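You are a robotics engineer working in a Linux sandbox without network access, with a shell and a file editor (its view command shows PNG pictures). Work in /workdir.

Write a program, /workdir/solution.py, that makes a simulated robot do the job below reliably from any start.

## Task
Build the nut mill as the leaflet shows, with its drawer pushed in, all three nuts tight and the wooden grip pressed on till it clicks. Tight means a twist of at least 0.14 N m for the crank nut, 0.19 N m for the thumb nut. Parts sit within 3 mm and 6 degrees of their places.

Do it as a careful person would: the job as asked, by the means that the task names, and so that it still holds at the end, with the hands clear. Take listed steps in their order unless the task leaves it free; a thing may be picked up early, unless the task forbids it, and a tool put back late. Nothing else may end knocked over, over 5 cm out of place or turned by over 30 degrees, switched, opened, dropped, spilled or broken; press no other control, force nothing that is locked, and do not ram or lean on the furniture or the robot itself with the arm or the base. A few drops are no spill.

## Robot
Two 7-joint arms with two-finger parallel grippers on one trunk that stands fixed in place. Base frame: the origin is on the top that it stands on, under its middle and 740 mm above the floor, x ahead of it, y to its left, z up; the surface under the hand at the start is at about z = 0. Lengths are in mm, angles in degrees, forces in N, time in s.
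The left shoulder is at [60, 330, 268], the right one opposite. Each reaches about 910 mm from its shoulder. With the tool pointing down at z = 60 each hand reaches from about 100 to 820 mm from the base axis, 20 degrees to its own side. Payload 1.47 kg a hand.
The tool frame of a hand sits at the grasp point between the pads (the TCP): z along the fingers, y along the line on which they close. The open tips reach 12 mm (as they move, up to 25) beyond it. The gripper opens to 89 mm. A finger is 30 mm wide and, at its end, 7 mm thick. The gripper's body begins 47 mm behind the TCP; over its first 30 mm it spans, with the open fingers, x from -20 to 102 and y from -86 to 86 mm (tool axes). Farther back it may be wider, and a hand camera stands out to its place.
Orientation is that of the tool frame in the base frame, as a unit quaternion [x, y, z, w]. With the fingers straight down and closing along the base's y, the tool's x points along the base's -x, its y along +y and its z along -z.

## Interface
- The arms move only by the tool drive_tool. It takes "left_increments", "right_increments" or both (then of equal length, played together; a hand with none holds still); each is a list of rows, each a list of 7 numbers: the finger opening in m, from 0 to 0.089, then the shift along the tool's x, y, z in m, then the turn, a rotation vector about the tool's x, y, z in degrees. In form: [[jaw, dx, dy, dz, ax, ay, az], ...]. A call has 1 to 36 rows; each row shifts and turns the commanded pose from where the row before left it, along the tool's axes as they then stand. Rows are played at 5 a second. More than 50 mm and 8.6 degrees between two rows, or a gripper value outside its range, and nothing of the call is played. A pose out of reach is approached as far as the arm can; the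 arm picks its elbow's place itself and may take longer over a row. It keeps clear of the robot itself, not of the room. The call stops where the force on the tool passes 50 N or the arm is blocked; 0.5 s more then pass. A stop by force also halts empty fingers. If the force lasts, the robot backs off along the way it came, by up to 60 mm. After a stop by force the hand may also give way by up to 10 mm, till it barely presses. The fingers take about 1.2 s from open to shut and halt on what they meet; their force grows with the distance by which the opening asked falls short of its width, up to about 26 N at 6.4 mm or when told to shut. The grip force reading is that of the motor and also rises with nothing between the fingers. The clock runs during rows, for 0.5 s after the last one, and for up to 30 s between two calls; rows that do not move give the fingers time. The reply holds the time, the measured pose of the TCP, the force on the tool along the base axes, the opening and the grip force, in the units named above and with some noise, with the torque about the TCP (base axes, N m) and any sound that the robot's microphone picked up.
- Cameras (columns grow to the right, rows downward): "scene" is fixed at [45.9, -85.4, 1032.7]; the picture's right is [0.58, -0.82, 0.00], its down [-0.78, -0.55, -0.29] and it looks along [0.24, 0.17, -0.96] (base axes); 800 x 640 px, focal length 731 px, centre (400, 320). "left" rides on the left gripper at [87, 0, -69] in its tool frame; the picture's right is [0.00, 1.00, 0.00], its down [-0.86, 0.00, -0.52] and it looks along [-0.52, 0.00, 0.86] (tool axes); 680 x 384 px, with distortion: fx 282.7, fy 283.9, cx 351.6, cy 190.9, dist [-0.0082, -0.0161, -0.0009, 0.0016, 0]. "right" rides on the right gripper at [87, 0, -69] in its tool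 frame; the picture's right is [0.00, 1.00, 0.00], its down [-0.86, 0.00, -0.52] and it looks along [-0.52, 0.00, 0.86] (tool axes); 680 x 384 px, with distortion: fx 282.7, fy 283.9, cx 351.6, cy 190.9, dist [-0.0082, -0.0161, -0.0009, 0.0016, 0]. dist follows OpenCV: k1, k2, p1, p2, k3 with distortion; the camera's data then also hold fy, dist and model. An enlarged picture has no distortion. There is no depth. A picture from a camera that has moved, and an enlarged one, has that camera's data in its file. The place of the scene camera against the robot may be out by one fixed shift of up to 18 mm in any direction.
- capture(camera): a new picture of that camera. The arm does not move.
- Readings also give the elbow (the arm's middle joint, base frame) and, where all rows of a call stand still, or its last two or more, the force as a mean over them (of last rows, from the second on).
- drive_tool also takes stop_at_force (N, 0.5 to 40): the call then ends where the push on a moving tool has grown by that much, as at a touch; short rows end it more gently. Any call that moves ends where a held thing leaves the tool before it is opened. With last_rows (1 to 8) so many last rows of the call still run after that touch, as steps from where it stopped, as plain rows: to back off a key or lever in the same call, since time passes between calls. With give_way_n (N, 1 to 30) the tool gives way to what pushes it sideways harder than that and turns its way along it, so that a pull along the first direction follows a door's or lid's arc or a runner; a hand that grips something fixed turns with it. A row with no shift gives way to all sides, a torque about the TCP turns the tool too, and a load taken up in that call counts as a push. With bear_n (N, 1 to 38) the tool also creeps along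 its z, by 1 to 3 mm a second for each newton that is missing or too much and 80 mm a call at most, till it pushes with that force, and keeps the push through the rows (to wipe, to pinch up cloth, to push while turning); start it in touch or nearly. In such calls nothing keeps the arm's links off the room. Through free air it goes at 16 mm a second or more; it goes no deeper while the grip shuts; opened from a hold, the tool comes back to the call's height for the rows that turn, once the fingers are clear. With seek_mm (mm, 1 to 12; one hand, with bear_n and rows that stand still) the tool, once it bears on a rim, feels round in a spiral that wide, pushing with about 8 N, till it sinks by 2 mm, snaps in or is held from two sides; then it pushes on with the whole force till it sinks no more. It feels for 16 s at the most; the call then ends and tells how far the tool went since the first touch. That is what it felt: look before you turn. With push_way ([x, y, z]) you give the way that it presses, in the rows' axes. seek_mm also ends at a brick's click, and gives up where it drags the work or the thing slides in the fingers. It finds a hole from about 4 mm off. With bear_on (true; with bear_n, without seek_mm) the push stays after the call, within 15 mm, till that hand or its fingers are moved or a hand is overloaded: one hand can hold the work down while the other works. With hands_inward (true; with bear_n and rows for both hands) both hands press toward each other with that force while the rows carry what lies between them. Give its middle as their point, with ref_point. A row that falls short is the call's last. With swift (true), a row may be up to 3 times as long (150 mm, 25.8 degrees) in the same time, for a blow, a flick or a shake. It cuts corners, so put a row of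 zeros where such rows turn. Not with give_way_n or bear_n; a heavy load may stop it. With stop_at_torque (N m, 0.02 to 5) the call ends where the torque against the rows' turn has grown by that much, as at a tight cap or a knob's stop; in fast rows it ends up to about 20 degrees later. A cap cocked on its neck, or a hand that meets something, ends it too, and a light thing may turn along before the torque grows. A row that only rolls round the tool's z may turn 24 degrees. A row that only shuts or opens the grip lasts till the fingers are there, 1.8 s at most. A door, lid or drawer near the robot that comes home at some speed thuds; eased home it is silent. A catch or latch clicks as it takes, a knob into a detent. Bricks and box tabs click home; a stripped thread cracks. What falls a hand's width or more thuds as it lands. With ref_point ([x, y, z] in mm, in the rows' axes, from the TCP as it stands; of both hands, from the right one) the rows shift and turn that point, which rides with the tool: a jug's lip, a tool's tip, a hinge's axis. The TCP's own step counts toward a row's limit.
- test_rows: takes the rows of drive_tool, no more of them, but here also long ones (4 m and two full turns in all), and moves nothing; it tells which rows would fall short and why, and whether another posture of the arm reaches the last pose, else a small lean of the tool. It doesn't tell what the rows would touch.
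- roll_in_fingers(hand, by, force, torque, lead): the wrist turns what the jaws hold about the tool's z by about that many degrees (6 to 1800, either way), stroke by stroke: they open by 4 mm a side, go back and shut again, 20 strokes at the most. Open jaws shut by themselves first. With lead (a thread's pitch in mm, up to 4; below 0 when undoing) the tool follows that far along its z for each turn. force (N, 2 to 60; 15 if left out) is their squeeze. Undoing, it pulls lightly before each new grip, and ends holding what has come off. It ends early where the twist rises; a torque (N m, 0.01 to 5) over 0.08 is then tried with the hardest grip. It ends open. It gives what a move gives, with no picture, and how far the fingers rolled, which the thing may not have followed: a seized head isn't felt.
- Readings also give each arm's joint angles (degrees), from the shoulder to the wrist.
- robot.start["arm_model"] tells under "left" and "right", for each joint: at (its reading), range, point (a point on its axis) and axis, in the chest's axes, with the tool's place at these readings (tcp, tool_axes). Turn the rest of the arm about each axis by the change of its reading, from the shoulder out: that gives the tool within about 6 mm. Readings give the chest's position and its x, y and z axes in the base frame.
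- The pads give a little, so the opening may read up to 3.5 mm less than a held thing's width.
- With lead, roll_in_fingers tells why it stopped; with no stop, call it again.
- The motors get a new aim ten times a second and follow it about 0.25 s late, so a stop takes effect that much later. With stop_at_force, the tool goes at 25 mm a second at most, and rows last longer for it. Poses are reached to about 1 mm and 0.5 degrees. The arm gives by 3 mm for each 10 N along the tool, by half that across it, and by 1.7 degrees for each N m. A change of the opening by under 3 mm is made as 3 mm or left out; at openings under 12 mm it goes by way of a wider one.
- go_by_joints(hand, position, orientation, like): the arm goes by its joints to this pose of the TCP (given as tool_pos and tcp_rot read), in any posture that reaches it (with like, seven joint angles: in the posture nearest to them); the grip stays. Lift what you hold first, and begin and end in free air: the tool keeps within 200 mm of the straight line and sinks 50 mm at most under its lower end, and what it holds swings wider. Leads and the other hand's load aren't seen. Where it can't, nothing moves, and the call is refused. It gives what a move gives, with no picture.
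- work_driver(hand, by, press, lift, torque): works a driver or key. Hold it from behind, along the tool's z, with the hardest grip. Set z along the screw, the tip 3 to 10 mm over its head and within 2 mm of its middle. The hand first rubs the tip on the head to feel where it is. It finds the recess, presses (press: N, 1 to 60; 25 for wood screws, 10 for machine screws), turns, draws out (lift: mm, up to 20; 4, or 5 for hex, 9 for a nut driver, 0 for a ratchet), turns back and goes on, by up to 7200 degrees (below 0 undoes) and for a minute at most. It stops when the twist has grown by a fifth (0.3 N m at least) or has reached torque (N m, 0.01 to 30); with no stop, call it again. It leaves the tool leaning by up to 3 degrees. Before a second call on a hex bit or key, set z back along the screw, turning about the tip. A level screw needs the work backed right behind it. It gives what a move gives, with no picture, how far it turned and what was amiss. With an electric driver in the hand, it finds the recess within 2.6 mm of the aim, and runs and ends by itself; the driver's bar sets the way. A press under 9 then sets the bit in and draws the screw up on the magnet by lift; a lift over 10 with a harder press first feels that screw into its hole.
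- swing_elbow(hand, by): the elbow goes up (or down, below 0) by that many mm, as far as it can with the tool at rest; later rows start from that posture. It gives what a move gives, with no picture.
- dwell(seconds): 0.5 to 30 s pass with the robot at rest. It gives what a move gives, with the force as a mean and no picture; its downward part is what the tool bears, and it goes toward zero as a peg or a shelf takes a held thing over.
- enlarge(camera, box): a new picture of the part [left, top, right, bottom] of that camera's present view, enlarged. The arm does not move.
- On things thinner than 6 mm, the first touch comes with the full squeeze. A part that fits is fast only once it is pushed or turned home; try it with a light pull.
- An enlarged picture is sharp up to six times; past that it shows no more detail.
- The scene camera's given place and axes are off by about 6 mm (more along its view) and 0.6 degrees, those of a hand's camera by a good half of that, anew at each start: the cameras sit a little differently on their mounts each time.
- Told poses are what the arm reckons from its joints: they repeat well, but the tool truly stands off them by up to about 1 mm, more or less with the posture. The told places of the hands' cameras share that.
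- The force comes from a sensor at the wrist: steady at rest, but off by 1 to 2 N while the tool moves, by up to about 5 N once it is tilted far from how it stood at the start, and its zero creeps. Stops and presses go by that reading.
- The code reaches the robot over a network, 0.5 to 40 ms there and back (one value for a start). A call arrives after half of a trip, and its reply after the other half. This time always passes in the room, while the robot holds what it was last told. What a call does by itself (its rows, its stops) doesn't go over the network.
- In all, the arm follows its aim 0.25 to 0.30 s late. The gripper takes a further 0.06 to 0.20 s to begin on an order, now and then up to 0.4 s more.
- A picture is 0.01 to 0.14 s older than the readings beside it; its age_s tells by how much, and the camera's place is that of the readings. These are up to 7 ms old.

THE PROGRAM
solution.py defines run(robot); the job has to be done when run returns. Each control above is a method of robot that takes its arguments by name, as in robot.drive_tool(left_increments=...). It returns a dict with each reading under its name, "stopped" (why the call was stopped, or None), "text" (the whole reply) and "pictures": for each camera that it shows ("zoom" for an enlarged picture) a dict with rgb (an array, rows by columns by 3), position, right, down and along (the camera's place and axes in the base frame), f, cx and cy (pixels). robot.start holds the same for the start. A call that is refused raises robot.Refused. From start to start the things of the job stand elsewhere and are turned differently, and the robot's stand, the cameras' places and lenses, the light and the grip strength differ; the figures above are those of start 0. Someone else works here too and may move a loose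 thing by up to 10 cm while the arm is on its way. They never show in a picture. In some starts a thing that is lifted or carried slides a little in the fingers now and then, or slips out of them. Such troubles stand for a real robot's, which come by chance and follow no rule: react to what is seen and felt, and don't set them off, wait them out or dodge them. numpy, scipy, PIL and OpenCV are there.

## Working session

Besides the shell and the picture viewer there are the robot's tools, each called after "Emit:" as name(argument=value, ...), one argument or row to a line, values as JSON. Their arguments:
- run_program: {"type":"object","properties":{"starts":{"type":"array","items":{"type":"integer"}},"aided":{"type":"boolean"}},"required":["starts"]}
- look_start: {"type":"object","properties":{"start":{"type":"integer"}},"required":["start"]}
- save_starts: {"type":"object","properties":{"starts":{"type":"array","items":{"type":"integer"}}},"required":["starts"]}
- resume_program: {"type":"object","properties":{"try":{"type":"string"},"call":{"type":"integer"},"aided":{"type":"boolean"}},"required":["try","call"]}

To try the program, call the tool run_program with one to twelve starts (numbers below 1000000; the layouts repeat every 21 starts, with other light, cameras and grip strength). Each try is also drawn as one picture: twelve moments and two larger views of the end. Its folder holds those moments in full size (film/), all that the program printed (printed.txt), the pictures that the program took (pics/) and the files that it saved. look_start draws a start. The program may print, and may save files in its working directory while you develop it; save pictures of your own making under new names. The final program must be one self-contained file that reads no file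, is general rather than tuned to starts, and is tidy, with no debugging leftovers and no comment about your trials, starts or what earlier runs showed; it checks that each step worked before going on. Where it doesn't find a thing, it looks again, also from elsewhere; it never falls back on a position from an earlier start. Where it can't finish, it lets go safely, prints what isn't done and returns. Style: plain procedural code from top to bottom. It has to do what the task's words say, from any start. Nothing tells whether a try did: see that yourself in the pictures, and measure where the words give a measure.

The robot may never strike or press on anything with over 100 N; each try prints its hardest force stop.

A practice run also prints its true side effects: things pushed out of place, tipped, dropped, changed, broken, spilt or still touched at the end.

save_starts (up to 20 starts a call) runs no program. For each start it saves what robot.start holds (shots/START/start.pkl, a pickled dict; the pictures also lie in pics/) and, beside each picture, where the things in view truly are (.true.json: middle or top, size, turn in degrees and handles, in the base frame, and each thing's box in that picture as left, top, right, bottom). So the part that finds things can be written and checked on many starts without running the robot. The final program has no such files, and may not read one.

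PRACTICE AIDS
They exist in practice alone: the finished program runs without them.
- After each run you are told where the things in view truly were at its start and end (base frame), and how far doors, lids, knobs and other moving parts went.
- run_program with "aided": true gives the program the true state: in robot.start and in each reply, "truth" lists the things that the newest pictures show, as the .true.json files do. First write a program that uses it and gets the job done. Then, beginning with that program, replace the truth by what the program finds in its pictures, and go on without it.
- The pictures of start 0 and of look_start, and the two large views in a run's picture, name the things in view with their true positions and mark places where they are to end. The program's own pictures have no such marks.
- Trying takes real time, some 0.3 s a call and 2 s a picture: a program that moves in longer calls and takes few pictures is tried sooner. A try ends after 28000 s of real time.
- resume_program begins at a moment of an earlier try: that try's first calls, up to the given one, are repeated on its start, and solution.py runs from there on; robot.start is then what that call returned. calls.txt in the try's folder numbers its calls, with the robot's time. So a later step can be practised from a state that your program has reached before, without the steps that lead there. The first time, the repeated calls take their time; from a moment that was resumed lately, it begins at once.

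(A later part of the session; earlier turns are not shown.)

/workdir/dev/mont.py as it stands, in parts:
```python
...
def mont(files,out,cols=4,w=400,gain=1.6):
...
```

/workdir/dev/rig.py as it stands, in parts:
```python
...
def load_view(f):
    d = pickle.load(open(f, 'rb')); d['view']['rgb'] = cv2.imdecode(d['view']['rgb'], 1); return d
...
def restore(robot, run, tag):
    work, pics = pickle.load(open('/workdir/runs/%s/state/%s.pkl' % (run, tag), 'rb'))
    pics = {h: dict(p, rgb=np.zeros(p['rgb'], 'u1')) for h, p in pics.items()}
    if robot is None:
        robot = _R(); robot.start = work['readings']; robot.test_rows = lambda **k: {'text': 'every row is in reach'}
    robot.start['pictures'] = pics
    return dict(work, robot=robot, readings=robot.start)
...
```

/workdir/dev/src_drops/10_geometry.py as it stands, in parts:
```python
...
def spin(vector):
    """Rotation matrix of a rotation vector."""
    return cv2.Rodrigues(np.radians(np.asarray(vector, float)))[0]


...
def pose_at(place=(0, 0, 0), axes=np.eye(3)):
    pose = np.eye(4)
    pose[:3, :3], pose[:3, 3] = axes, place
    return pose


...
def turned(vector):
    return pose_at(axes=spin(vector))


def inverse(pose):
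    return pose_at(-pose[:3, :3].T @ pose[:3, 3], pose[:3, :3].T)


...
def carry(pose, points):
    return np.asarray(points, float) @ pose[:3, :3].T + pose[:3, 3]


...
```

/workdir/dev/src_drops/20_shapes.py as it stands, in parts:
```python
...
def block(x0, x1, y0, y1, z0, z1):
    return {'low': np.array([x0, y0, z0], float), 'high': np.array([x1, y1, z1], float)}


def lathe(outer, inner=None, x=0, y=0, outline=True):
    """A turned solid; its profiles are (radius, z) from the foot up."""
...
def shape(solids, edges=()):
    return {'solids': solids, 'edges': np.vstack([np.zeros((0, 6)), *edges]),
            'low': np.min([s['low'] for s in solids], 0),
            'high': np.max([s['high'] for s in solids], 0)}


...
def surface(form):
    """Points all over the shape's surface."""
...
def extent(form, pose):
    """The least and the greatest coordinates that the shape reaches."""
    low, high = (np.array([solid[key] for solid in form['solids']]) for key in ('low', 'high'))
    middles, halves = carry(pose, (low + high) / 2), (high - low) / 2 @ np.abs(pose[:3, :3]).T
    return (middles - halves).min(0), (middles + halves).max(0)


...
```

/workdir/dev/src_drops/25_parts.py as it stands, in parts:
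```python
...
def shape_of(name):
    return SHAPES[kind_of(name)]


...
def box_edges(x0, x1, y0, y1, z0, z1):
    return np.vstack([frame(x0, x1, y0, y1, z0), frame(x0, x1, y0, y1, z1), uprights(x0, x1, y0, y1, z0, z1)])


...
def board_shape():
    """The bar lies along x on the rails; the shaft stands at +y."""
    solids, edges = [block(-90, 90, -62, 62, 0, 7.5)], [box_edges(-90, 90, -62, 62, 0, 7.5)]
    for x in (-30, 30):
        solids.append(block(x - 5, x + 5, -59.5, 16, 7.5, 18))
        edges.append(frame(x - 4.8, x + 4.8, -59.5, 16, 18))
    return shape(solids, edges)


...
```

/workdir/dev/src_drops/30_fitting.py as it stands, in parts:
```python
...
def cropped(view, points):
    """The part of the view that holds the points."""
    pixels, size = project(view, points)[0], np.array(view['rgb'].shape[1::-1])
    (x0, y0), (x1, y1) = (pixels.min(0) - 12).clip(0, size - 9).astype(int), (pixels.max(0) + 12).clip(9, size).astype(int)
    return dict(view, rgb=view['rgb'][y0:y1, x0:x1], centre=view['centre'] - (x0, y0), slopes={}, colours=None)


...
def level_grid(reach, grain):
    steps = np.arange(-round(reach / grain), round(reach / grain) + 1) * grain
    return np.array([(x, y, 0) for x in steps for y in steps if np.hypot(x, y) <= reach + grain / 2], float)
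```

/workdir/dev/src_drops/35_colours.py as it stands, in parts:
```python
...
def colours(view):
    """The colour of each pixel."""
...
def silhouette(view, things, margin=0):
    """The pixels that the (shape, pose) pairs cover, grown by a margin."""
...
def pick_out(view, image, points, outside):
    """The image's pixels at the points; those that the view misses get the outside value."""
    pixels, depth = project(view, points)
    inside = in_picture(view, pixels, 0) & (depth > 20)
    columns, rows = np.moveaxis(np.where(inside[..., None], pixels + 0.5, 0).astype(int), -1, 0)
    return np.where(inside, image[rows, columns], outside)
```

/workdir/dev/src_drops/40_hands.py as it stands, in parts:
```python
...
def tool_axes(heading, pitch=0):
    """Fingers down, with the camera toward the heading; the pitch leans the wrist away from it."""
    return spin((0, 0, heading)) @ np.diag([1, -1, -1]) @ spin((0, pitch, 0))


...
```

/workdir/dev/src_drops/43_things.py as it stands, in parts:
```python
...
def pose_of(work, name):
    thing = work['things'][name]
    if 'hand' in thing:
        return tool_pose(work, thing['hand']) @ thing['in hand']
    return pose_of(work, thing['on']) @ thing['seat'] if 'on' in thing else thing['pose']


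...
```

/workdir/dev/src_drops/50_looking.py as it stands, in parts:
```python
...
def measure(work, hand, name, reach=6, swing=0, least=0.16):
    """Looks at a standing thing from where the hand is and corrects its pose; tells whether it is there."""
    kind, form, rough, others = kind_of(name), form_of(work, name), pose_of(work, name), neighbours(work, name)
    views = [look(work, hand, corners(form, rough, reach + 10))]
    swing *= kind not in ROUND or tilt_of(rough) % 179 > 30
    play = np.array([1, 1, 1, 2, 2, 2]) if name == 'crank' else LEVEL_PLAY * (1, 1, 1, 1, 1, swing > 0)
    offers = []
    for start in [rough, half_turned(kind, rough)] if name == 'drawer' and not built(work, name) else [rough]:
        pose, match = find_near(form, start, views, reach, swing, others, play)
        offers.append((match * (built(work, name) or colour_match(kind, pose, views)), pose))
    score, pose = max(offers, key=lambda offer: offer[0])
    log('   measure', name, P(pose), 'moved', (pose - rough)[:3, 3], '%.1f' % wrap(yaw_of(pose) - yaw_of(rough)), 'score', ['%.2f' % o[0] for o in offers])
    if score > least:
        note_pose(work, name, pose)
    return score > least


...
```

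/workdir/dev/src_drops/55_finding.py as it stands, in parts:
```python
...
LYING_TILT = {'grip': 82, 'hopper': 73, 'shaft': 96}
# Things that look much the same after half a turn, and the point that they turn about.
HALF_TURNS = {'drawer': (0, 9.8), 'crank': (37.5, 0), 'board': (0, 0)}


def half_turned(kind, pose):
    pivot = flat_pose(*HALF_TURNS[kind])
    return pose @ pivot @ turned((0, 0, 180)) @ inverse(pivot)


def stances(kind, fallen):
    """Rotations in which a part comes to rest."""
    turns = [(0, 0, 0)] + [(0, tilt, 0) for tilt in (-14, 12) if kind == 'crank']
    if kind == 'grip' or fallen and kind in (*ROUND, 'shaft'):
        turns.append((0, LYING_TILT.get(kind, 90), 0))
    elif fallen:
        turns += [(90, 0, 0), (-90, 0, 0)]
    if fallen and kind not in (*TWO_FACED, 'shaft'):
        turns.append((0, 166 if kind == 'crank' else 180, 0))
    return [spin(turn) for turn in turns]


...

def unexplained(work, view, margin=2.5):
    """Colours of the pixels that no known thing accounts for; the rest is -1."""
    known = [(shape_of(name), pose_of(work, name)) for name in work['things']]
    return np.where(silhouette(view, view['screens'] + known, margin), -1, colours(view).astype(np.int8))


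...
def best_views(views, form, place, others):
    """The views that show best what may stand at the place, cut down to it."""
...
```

View /workdir/dev/m.png

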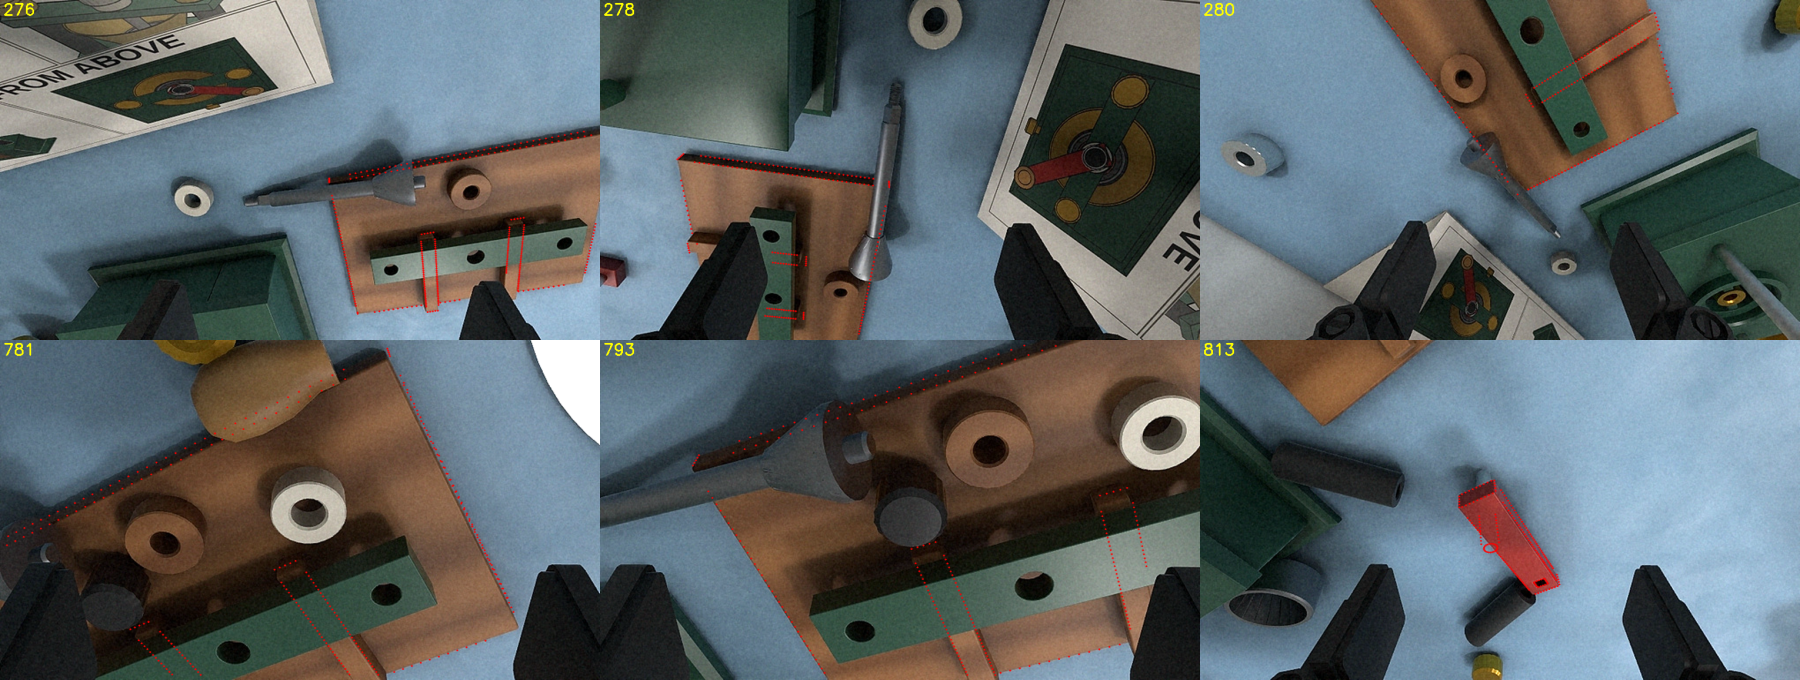

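```bash
cd /workdir; cat > /tmp/e3.py <<'E'
import sys; sys.path.insert(0,'/workdir/dev'); from ed import *
sub("    solids, edges = [block(-90, 90, -62, 62, 0, 7.5)], [box_edges(-90, 90, -62, 62, 0, 7.5)]",
    "    solids = [block(-90, 90, -62, 62, 0, 7.5), lathe([(14, 7.5), (14, 20)], y=42.3, outline=False)]\n    edges = [box_edges(-90, 90, -62, 62, 0, 7.5)]")
fn('stances','''
def stances(kind, fallen):
    """Rotations in which a part comes to rest."""
    turns = [(0, 0, 0)] + [(0, tilt, 0) for tilt in (-14, 12) if kind == 'crank']
    if kind == 'grip' or fallen and kind in ROUND:
        turns.append((0, LYING_TILT.get(kind, 90), 0))
    if fallen and kind in ROUND and kind not in TWO_FACED:
        turns.append((0, 180, 0))
    return [spin(turn) for turn in turns + FALLEN.get(kind, []) * fallen]
''')
sub("# Things that look much the same after half a turn,","""# The ways in which the parts that are not round may lie after a fall.
FALLEN = {'shaft': [(0, tilt, 0) for tilt in (84, 96, 106)], 'bar': [(90, 0, 0), (0, 9, 0)],
          'crank': [(90, 0, 0), (-90, 0, 0), (0, 194, 0)], 'drawer': [(0, 90, 0), (0, -90, 0), (-90, 0, 0), (0, 180, 0)]}
# Things that look much the same after half a turn,""")
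fn('half_turned','''
def half_turned(kind, pose):
    pivot = pose_at(carry(pose, HALF_TURNS[kind]))
    return pivot @ turned((0, 0, 180)) @ inverse(pivot) @ pose
''')
sub("HALF_TURNS = {'drawer': (0, 9.8), 'crank': (37.5, 0), 'board': (0, 0)}","HALF_TURNS = {'drawer': (0, 9.8, 18.5), 'crank': (37.5, 0, 5), 'board': (0, 0, 0)}")
fn('unexplained','''
def unexplained(work, view, margin=2.5, but=()):
    """Colours of the pixels that no known thing, but for the named ones, accounts for; the rest is -1."""
    known = [(shape_of(name), pose_of(work, name)) for name in work['things'] if name not in but]
    return np.where(silhouette(view, view['screens'] + known, margin), -1, colours(view).astype(np.int8))


def relief(work):
    """A view from far above that has the heights of the low things for its picture."""
    view = {'pose': pose_at((400, 0, 1e6), tool_axes(0)), 'f': 5e5, 'centre': np.array([300, 600]), 'rgb': np.zeros((1200, 600))}
    for name in work['things']:
        for solid in shape_of(name)['solids']:
            piece = shape([solid]), pose_of(work, name)
            top = extent(*piece)[1][2]
            if top < 100:
                view['rgb'] = np.maximum(view['rgb'], top * silhouette(view, [piece], -2))
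    return view


def grounded(ground, form, pose, shifts):
    """The level shifts, each with the rise that has the shape rest on the relief."""
    skin = carry(pose, surface(form)[::len(surface(form)) // 150 + 1])[:, None] + shifts
    rises = (pick_out(ground, ground['rgb'], skin, 0) - skin[..., 2]).max(0).clip(-carry(pose, surface(form))[:, 2].min())
    return shifts + np.outer(rises, UP)
''')
E
python /tmp/e3.py
cat > dev/t15.py <<'E'
"""colour classes on fallen parts in wide views"""
exec(open('/workdir/dev/rig.py').read())
sys.path.insert(0,'/workdir/dev'); from mont import mont
ims=[]
pal=np.array([(200,150,100),(255,255,255),(0,160,0),(0,0,255),(40,90,160),(0,220,255),(0,0,0)],'u1')
for run,k in (('042_start54',0),('042_start48',0),('042_start49',0),('042_start47',0)):
    w=restore(None,run,'near%d'%k); o=w['near'][0][1]; a,b=w['tour']
    V=[load_view(f)['view'] for f in sorted(glob.glob('/workdir/runs/%s/views/*w.pkl'%run)) if a<int(f[-9:-5])<=b]
    for v in best_views(V,SHAPES['shaft'],np.array(o['centre'])*(1,1,0),[])[:3]:
        v=cropped(v,o['centre']+level_grid(70,10))
        ims.append(np.hstack([np.clip(v['rgb'][:,:,::-1]*1.4,0,255).astype('u1'),pal[colours(v)]]))
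mont(ims,'/workdir/dev/m.png',3,560,1)
E
python dev/t15.py
```

```text
(no output)
```

View /workdir/dev/m.png

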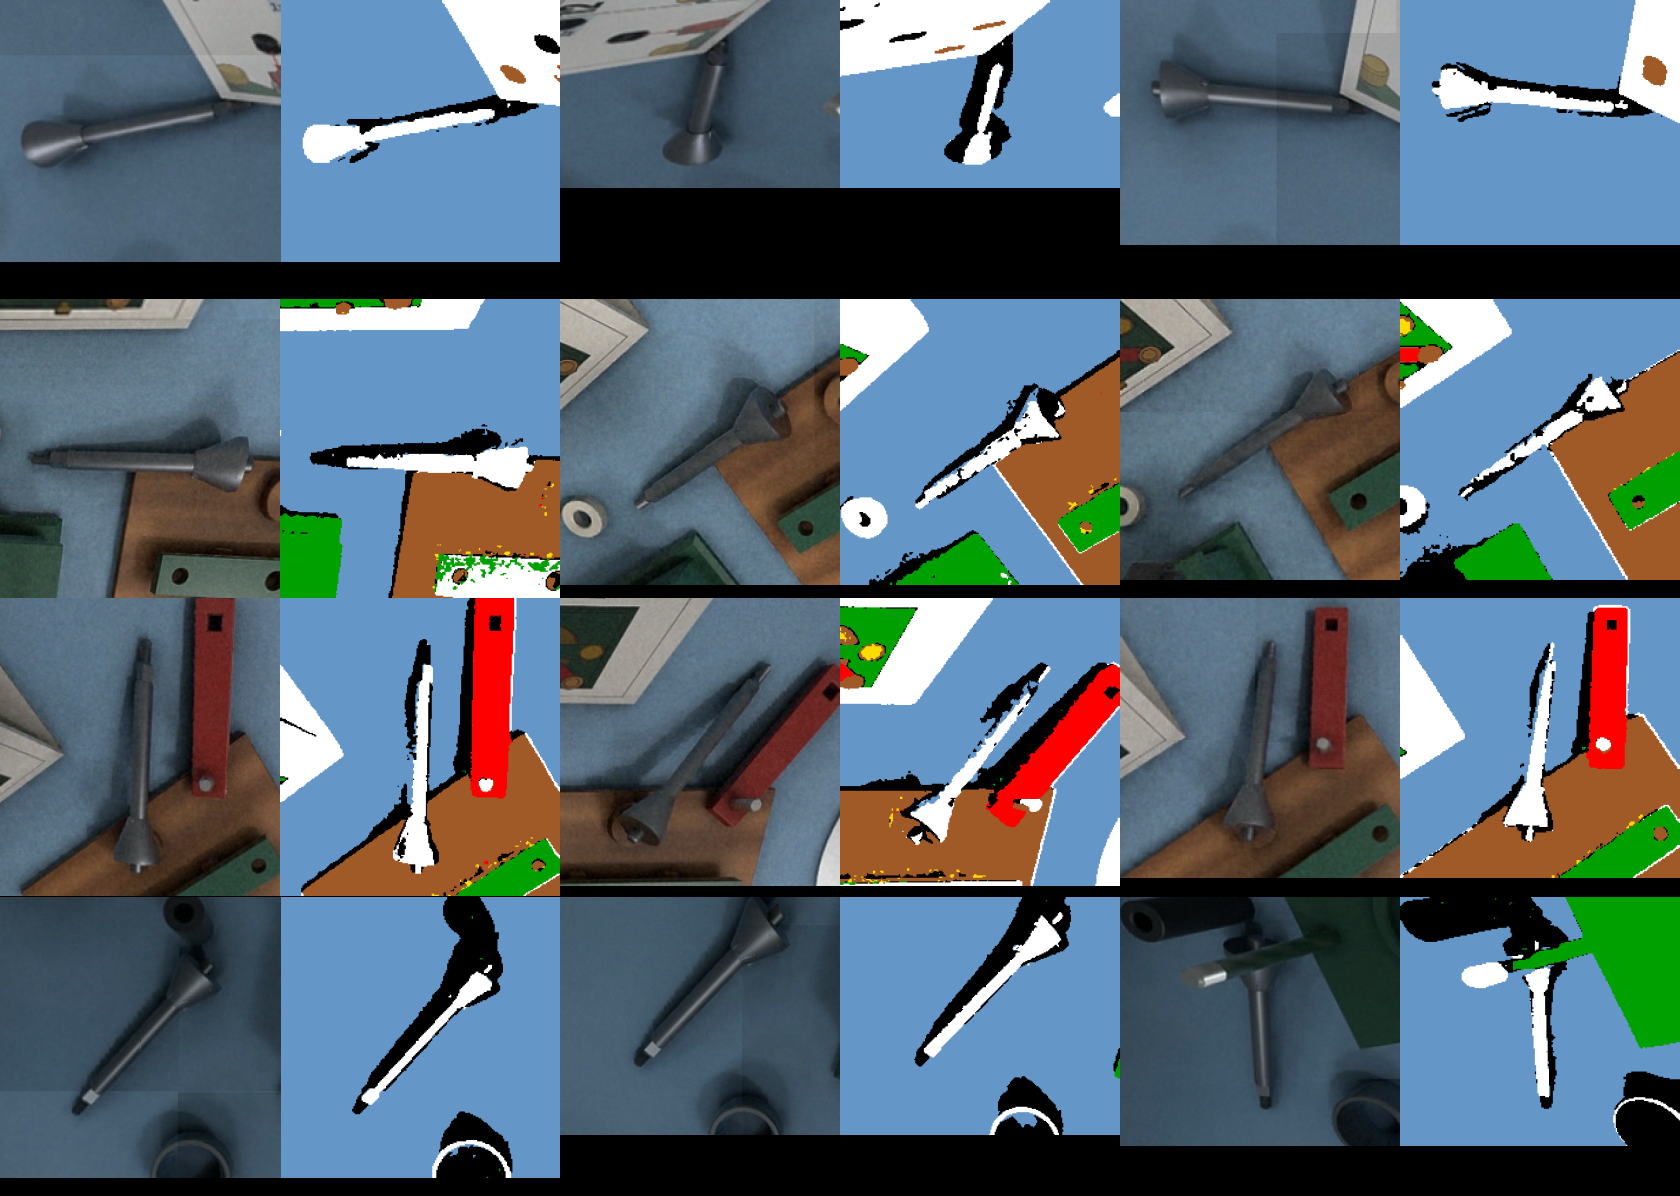

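```bash
cd /workdir; cat solution.py; ls src dev; wc -l src/*
```

```text
exec(open('/workdir/dev/drops.py').read())
dev:
__pycache__
aid10.py
ba.py
base0.py
build.py
cal10.npy
dims.py
drops.py
dry
dry.py
ed.py
exp.py
final.py
hm.py
kin.py
l.sh
l0.png
l1.png
lg.sh
lint.py
m.png
m0.png
m2.py
m5.png
meas.py
mont.py
o0.txt
o1.txt
ov.py
ov0.png
ov1.png
ov2.png
ov3.png
ov4.png
rig.py
slid_cases.pkl
src_0800
src_0820
src_drops
sv.py
t10.py
t11.py
t12.py
t13.py
t14.py
t15.py
t2.py
t3.py
t4.py
t5.py
t6.py
t7.py
t8.py
t9.py
vw.py
x1.py

src:
00_head.py
10_geometry.py
20_shapes.py
25_parts.py
30_fitting.py
35_colours.py
40_hands.py
43_things.py
45_routes.py
50_looking.py
55_finding.py
58_survey.py
60_handling.py
70_siting.py
80_steps.py
    11 src/00_head.py
    67 src/10_geometry.py
   142 src/20_shapes.py
   134 src/25_parts.py
   145 src/30_fitting.py
    57 src/35_colours.py
   111 src/40_hands.py
    61 src/43_things.py
   343 src/45_routes.py
   167 src/50_looking.py
   256 src/55_finding.py
   140 src/58_survey.py
   235 src/60_handling.py
   180 src/70_siting.py
   506 src/80_steps.py
  2555 total
```

```bash
cd /workdir; cat src/00_head.py src/10_geometry.py src/20_shapes.py src/25_parts.py
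```

```text
"""Builds the nut mill."""

from functools import partial
from itertools import islice, product

import cv2
import numpy as np
from scipy.spatial.distance import cdist
from scipy.spatial.transform import Rotation


# ---------------------------------------------------------------------------------------------
# Poses (4 x 4 matrices; mm and degrees)
# ---------------------------------------------------------------------------------------------

UP = np.array([0, 0, 1.0])


def wrap(angle):
    return (angle + 180) % 360 - 180


def spin(vector):
    """Rotation matrix of a rotation vector."""
    return cv2.Rodrigues(np.radians(np.asarray(vector, float)))[0]


def spin_of(matrix):
    """Rotation vector of a rotation matrix."""
    return Rotation.from_matrix(matrix).as_rotvec(degrees=True)


def pose_at(place=(0, 0, 0), axes=np.eye(3)):
    pose = np.eye(4)
    pose[:3, :3], pose[:3, 3] = axes, place
    return pose


def flat_pose(x, y, z=0, yaw=0):
    return pose_at((x, y, z), spin((0, 0, yaw)))


def turned(vector):
    return pose_at(axes=spin(vector))


def inverse(pose):
    return pose_at(-pose[:3, :3].T @ pose[:3, 3], pose[:3, :3].T)


def shifted(pose, shift):
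    """The pose moved along the base's axes."""
    return pose_at(pose[:3, 3] + shift, pose[:3, :3])


def carry(pose, points):
    return np.asarray(points, float) @ pose[:3, :3].T + pose[:3, 3]


def bearing(vector):
    return np.degrees(np.arctan2(vector[1], vector[0]))


def angle_between(a, b):
    return np.degrees(np.arctan2(np.linalg.norm(np.cross(a, b)), np.dot(a, b)))


def gap_between(a, b):
    """Level distance between the origins of two poses."""
    return np.linalg.norm(a[:2, 3] - b[:2, 3])


def tilt_of(pose):
    return angle_between(pose[:3, 2], UP)


def yaw_of(pose):
    return bearing(pose[:3, 0])
# ---------------------------------------------------------------------------------------------
# Shapes: solids that hide things, and edges (point, tangent) that show in pictures
# ---------------------------------------------------------------------------------------------

def rim(radius, z, x=0, y=0):
    a = np.linspace(0, 2 * np.pi, int(np.clip(radius * 4, 24, 90)), endpoint=False)
    c, s, o = np.cos(a), np.sin(a), np.zeros_like(a)
    return np.c_[x + radius * c, y + radius * s, z + o, -s, c, o]


def seam(a, b):
    a, b = np.array(a, float), np.array(b, float)
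    length = np.linalg.norm(b - a)
    count = int(np.clip(length / 2, 5, 40))
    points = a + np.outer(np.linspace(0.08, 0.92, count), b - a)
    return np.c_[points, np.tile((b - a) / length, (count, 1))]


def frame(x0, x1, y0, y1, z):
    ends = [(x0, y0, z), (x1, y0, z), (x1, y1, z), (x0, y1, z)]
    return np.vstack([seam(ends[i - 1], ends[i]) for i in range(4)])


def block(x0, x1, y0, y1, z0, z1):
    return {'low': np.array([x0, y0, z0], float), 'high': np.array([x1, y1, z1], float)}


def lathe(outer, inner=None, x=0, y=0, outline=True):
    """A turned solid; its profiles are (radius, z) from the foot up."""
    outer = np.array(outer, float)
    radius = outer[:, 0].max()
    solid = block(x - radius, x + radius, y - radius, y + radius, outer[0, 1], outer[-1, 1])
    inner = np.array([(-1, 0)] if inner is None else inner, float)
    return dict(solid, outer=outer, inner=inner, axis=np.array([x, y]), outline=outline)


def shape(solids, edges=()):
    return {'solids': solids, 'edges': np.vstack([np.zeros((0, 6)), *edges]),
            'low': np.min([s['low'] for s in solids], 0),
            'high': np.max([s['high'] for s in solids], 0)}


def buried(form, points, skin=0.2):
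    """Which points lie deeper than skin inside the shape."""
    inside = np.zeros(len(points), bool)
    near = np.flatnonzero(((points > form['low'] + skin) & (points < form['high'] - skin)).all(1))
    for solid in form['solids']:
        p = points[near]
        hit = near[((p > solid['low'] + skin) & (p < solid['high'] - skin)).all(1)]
        if 'outer' in solid:
            p = points[hit]
            r = np.linalg.norm(p[:, :2] - solid['axis'], axis=1)
            outer, inner = (np.interp(p[:, 2], solid[k][:, 1], solid[k][:, 0]) for k in ('outer', 'inner'))
            hit = hit[(r < outer - skin) & (r > inner + skin)]
        inside[hit] = True
    return inside


def hidden(points, eye, things, skin=0.2):
    """Which points any of the (shape, pose) pairs hides from the eye."""
    covered = np.zeros(len(points), bool)
    for form, pose in things:
        back = inverse(pose)
        start = carry(back, points)
        way = carry(back, eye) - start
        way[np.abs(way) < 1e-9] = 1e-9
        a, b = (form['low'] + min(skin, 0) - start) / way, (form['high'] - min(skin, 0) - start) / way
        enter, leave = np.minimum(a, b).max(1).clip(0), np.maximum(a, b).min(1).clip(max=1)
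        rays = np.flatnonzero((leave > enter) & ~covered)
        steps = enter[rays, None] + (leave - enter)[rays, None] * np.linspace(0.08, 1, 28) ** 2
        probes = start[rays, None] + steps[..., None] * way[rays, None]
        covered[rays] = buried(form, probes.reshape(-1, 3), skin).reshape(steps.shape).any(1)
    return covered


def outlines(form, eye):
    """Edges along which the turned solids curve away from an eye (in the shape's axes)."""
    edges = []
    for solid in form['solids']:
        if solid.get('outline'):
            across = eye[:2] - solid['axis']
            for (r0, z0), (r1, z1) in zip(solid['outer'], solid['outer'][1:]):
                if z1 - z0 > 2:
                    lean = (r0 + (r1 - r0) / (z1 - z0) * (eye[2] - z0)) / np.linalg.norm(across)
                    for side in (-1, 1) if abs(lean) < 0.95 else ():
                        a = np.radians(bearing(across)) + side * np.arccos(lean)
                        way = np.array([np.cos(a), np.sin(a)])
                        edges.append(seam([*solid['axis'] + r0 * way, z0], [*solid['axis'] + r1 * way, z1]))
    return edges


def distance_to(form, points):
    """How far each point lies outside the shape (below zero: inside); hollows count as filled."""
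    nearest = np.full(len(points), np.inf)
    for solid in form['solids']:
        beyond = np.maximum(solid['low'] - points, points - solid['high'])
        if 'outer' in solid:
            radius = np.interp(points[:, 2], solid['outer'][:, 1], solid['outer'][:, 0])
            beyond = np.c_[np.linalg.norm(points[:, :2] - solid['axis'], axis=1) - radius, beyond[:, 2]]
        nearest = np.minimum(nearest, np.linalg.norm(beyond.clip(0), axis=1) + beyond.max(1).clip(max=0))
    return nearest


def spread(low, high, step):
    return np.linspace(low, high, int(np.ceil((high - low) / step)) + 1)


def surface(form):
    """Points all over the shape's surface."""
    if 'surface' not in form:
        points = []
        for solid in form['solids']:
            if 'outer' in solid:
                for z in np.union1d(spread(solid['low'][2], solid['high'][2], 4), solid['outer'][:, 1]):
                    points.append(rim(np.interp(z, *solid['outer'].T[::-1]), z, *solid['axis'])[::2, :3])
            else:
                grid = np.stack(np.meshgrid(*map(spread, solid['low'], solid['high'], (6, 6, 6))), -1).reshape(-1, 3)
                points.append(grid[((grid == solid['low']) | (grid == solid['high'])).any(1)])
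        form['surface'] = np.vstack(points)
    return form['surface']


def corners(form, pose, margin=0):
    low, high = form['low'] - margin, form['high'] + margin
    return carry(pose, [(x, y, z) for x in (low[0], high[0]) for y in (low[1], high[1]) for z in (low[2], high[2])])


def extent(form, pose):
    """The least and the greatest coordinates that the shape reaches."""
    low, high = (np.array([solid[key] for solid in form['solids']]) for key in ('low', 'high'))
    middles, halves = carry(pose, (low + high) / 2), (high - low) / 2 @ np.abs(pose[:3, :3]).T
    return (middles - halves).min(0), (middles + halves).max(0)


def middle_of(form, pose):
    return carry(pose, (form['low'] + form['high']) / 2)


def resting(form, axes, place=(0, 0, 0)):
    """The pose with those axes that has the shape's middle over the place and its underside level with it."""
    pose = pose_at(axes=axes)
    return shifted(pose, np.subtract(place, (*middle_of(form, pose)[:2], carry(pose, surface(form))[:, 2].min())))
# ---------------------------------------------------------------------------------------------
# The mill's parts. Each has its origin under its middle, with z up as it is built in.
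# ---------------------------------------------------------------------------------------------

POST_X = 58
CRANK_THROW = 76
PARTS = ('drawer', 'ring', 'shaft', 'hopper', 'spacer 1', 'spacer 2', 'bar', 'thumb nut 1', 'thumb nut 2',
         'bush', 'collar', 'crank', 'crank nut', 'grip')
ROUND = ('ring', 'hopper', 'spacer', 'thumb nut', 'bush', 'collar', 'crank nut', 'grip')
TWO_FACED = ('spacer', 'bush', 'collar', 'bar')
ON_BOARD = {'bar': flat_pose(0, -3, 18), 'shaft': flat_pose(0, 42.3, 11)}


def kind_of(name):
    return name.rstrip(' 12')


def shape_of(name):
    return SHAPES[kind_of(name)]


def uprights(x0, x1, y0, y1, z0, z1):
    return np.vstack([seam((x, y, z0), (x, y, z1)) for x in (x0, x1) for y in (y0, y1)])


def box_edges(x0, x1, y0, y1, z0, z1):
    return np.vstack([frame(x0, x1, y0, y1, z0), frame(x0, x1, y0, y1, z1), uprights(x0, x1, y0, y1, z0, z1)])


def body_shape():
    """The posts stand along x; the drawer's slot opens toward -y."""
    solids = [block(-80, 80, -65.2, 65.2, 0, 6), block(-76, 76, -61, 61, 6, 9), block(-71.8, 71.8, -56.8, 56.8, 52, 63),
              block(-70, -29, -54, 54, 9, 52), block(29, 70, -54, 54, 9, 52), block(-30, 30, 34, 54, 9, 52),
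              lathe([(30, 63), (30, 69.6)], [(25.7, 63), (25.7, 69.6)], outline=False)]
    edges = [frame(-80, 80, -65.2, 65.2, 6), frame(-71.8, 71.8, -56.8, 56.8, 63), rim(30, 69.6), rim(25.7, 69.6),
             rim(9.3, 63.5), rim(5.3, 63.5), rim(16.7, 63.5)]
    for x in (-POST_X, POST_X):
        solids.append(lathe([(4, 63), (4, 144.6), (3, 145.8)], x=x))
        edges.append(rim(3, 145.8, x))
    return shape(solids, edges)


def drawer_shape():
    """The knob is at -y."""
    solids = [block(-27.3, 27.3, -33.7, 53.3, 0, 3), block(-27.3, 27.3, -33.7, -29, 0, 37),
              block(-27.3, 27.3, 49.4, 53.3, 0, 37), block(-27.3, -23.5, -33.7, 53.3, 0, 37),
              block(23.5, 27.3, -33.7, 53.3, 0, 37), block(-5.5, 5.5, -53.3, -41, 14.5, 25.5)]
    knob = [rim(7.8, y)[:, [0, 2, 1, 3, 5, 4]] + [0, 0, 20, 0, 0, 0] for y in (-52, -43.5)]
    knob += [seam((x, -52, 20), (x, -43.5, 20)) for x in (-7.8, 7.8)]
    return shape(solids, [box_edges(-27.3, 27.3, -33.7, 53.3, 0, 37), frame(-23.5, 23.5, -29, 49.4, 37), *knob])


def sleeve_shape(radius, height, bore, chamfer):
    body = lathe([(radius, 0), (radius, height)], [(bore, 0), (bore, height)])
    return shape([body], [rim(r, z) for r in (radius - chamfer, bore + 0.7) for z in (0, height)])


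def nut_shape(radius, boss, bore):
    knurl = radius - 0.25
    body = lathe([(boss, 0), (boss, 3), (knurl, 4), (knurl, 16), (radius - 2, 18)])
    return shape([body], [rim(radius - 2, 18), rim(knurl, 16), rim(knurl, 4), rim(boss, 0), rim(bore, 0)])


def ring_shape():
    body = lathe([(24, 0), (24, 23), (22.9, 24)], [(15.5, 0), (20.4, 24)])
    return shape([body], [rim(22.9, 24), rim(20.4, 24), rim(24, 23), rim(15.5, 0), rim(24, 0)])


def hopper_shape():
    body = lathe([(26.3, 0), (26.3, 12), (42.3, 52)], [(24.3, 0), (24.3, 12), (40.7, 52)])
    return shape([body], [rim(42.3, 52), rim(40.7, 52), rim(24.3, 0), rim(26.3, 0)])


def shaft_shape():
    """The sides of its square face along x and y."""
    solids = [lathe([(4, 0), (4, 9)]), lathe([(14.5, 9), (6, 31.3)]), lathe([(5, 31.3), (5, 103.6)]),
              block(-3.3, 3.3, -3.3, 3.3, 103.6, 111), lathe([(3, 111), (3, 122.2), (2, 123.5)])]
    return shape(solids, [rim(14.5, 9), rim(6, 31.3), rim(5, 103.6), rim(2, 123.5),
                          frame(-3.3, 3.3, -3.3, 3.3, 111), uprights(-3.4, 3.4, -3.4, 3.4, 103.6, 111)])


def tip_shape():
    """The shaft's upper end, in the shaft's axes."""
    whole = shaft_shape()
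    return shape([lathe([(5, 96), (5, 103.6)]), *whole['solids'][3:]], [whole['edges'][whole['edges'][:, 2] > 96]])


def bar_shape():
    holes = [rim(r, z, x) for r, x in ((4.6, -POST_X), (5.6, 0), (4.6, POST_X)) for z in (0, 9.7)]
    return shape([block(-71, 71, -12, 12, 0, 9.7)], [box_edges(-71, 71, -12, 12, 0, 9.7), *holes])


def crank_shape():
    """The origin is under the square hole; the pin is at +x."""
    solids = [block(-11, 86, -10, 10, 0, 9.5), lathe([(4, 9.5), (4, 31), (3, 32)], x=CRANK_THROW)]
    holes = [frame(-3.8, 3.8, -3.8, 3.8, z) for z in (0, 9.5)]
    return shape(solids, [box_edges(-10.8, 85.8, -9.85, 9.85, 0, 9.5), *holes, rim(3, 32, CRANK_THROW)])


def grip_shape():
    body = lathe([(8, 0), (8.9, 8), (12, 17), (13, 27), (12, 34.3), (8, 40)])
    return shape([body], [rim(8, 0), rim(8, 40), rim(4.5, 0)])


def board_shape():
    """The bar lies along x on the rails; the shaft stands at +y."""
    solids = [block(-90, 90, -62, 62, 0, 7.5), lathe([(14, 7.5), (14, 20)], y=42.3, outline=False)]
    edges = [box_edges(-90, 90, -62, 62, 0, 7.5)]
    for x in (-30, 30):
        solids.append(block(x - 5, x + 5, -59.5, 16, 7.5, 18))
        edges.append(frame(x - 4.8, x + 4.8, -59.5, 16, 18))
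    return shape(solids, edges)


def leaflet_shape():
    """A tent with its ridge along y and its print toward -x."""
    steps = [block(z / 3 - 90, 90 - z / 3, -209, 209, 0, z) for z in range(20, 270, 40)]
    foot, ridge = np.array([(-91, -210, 0), (-91, 210, 0)]), np.array([(0, -210, 270), (0, 210, 270)])
    form = shape(steps, [seam(*foot), seam(foot[0], ridge[0]), seam(foot[1], ridge[1])])
    form['surface'] = np.array([(x, y, 270 - abs(x) * 270 / 91) for x in spread(-91, 91, 2.6) for y in spread(-210, 210, 8)])
    return form


SHAPES = {
    'body': body_shape(), 'drawer': drawer_shape(), 'ring': ring_shape(), 'shaft': shaft_shape(),
    'hopper': hopper_shape(), 'spacer': sleeve_shape(10, 60, 4.5, 0), 'bar': bar_shape(),
    'thumb nut': nut_shape(13, 8, 4.2), 'bush': sleeve_shape(12, 10, 5.5, 0.5), 'collar': sleeve_shape(13.8, 15, 5.5, 0.3),
    'crank': crank_shape(), 'crank nut': nut_shape(11, 7, 3.3), 'grip': grip_shape(), 'board': board_shape(),
    'leaflet': leaflet_shape(), 'arm base': shape([lathe([(65, 0), (65, 10), (52, 150), (56, 300)])]),
    'tip': tip_shape(),
    'post': shape([lathe([(4, 134), (4, 144.6), (3, 145.8)])], [rim(3, 145.8)]),
    'pin': shape([lathe([(4, 22), (4, 31), (3, 32)], x=CRANK_THROW)], [rim(3, 32, CRANK_THROW)]),
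    'mast': shape([lathe([(53, 0), (53, 90)]), lathe([(34, 90), (34, 700)], x=-12)]),
}
```

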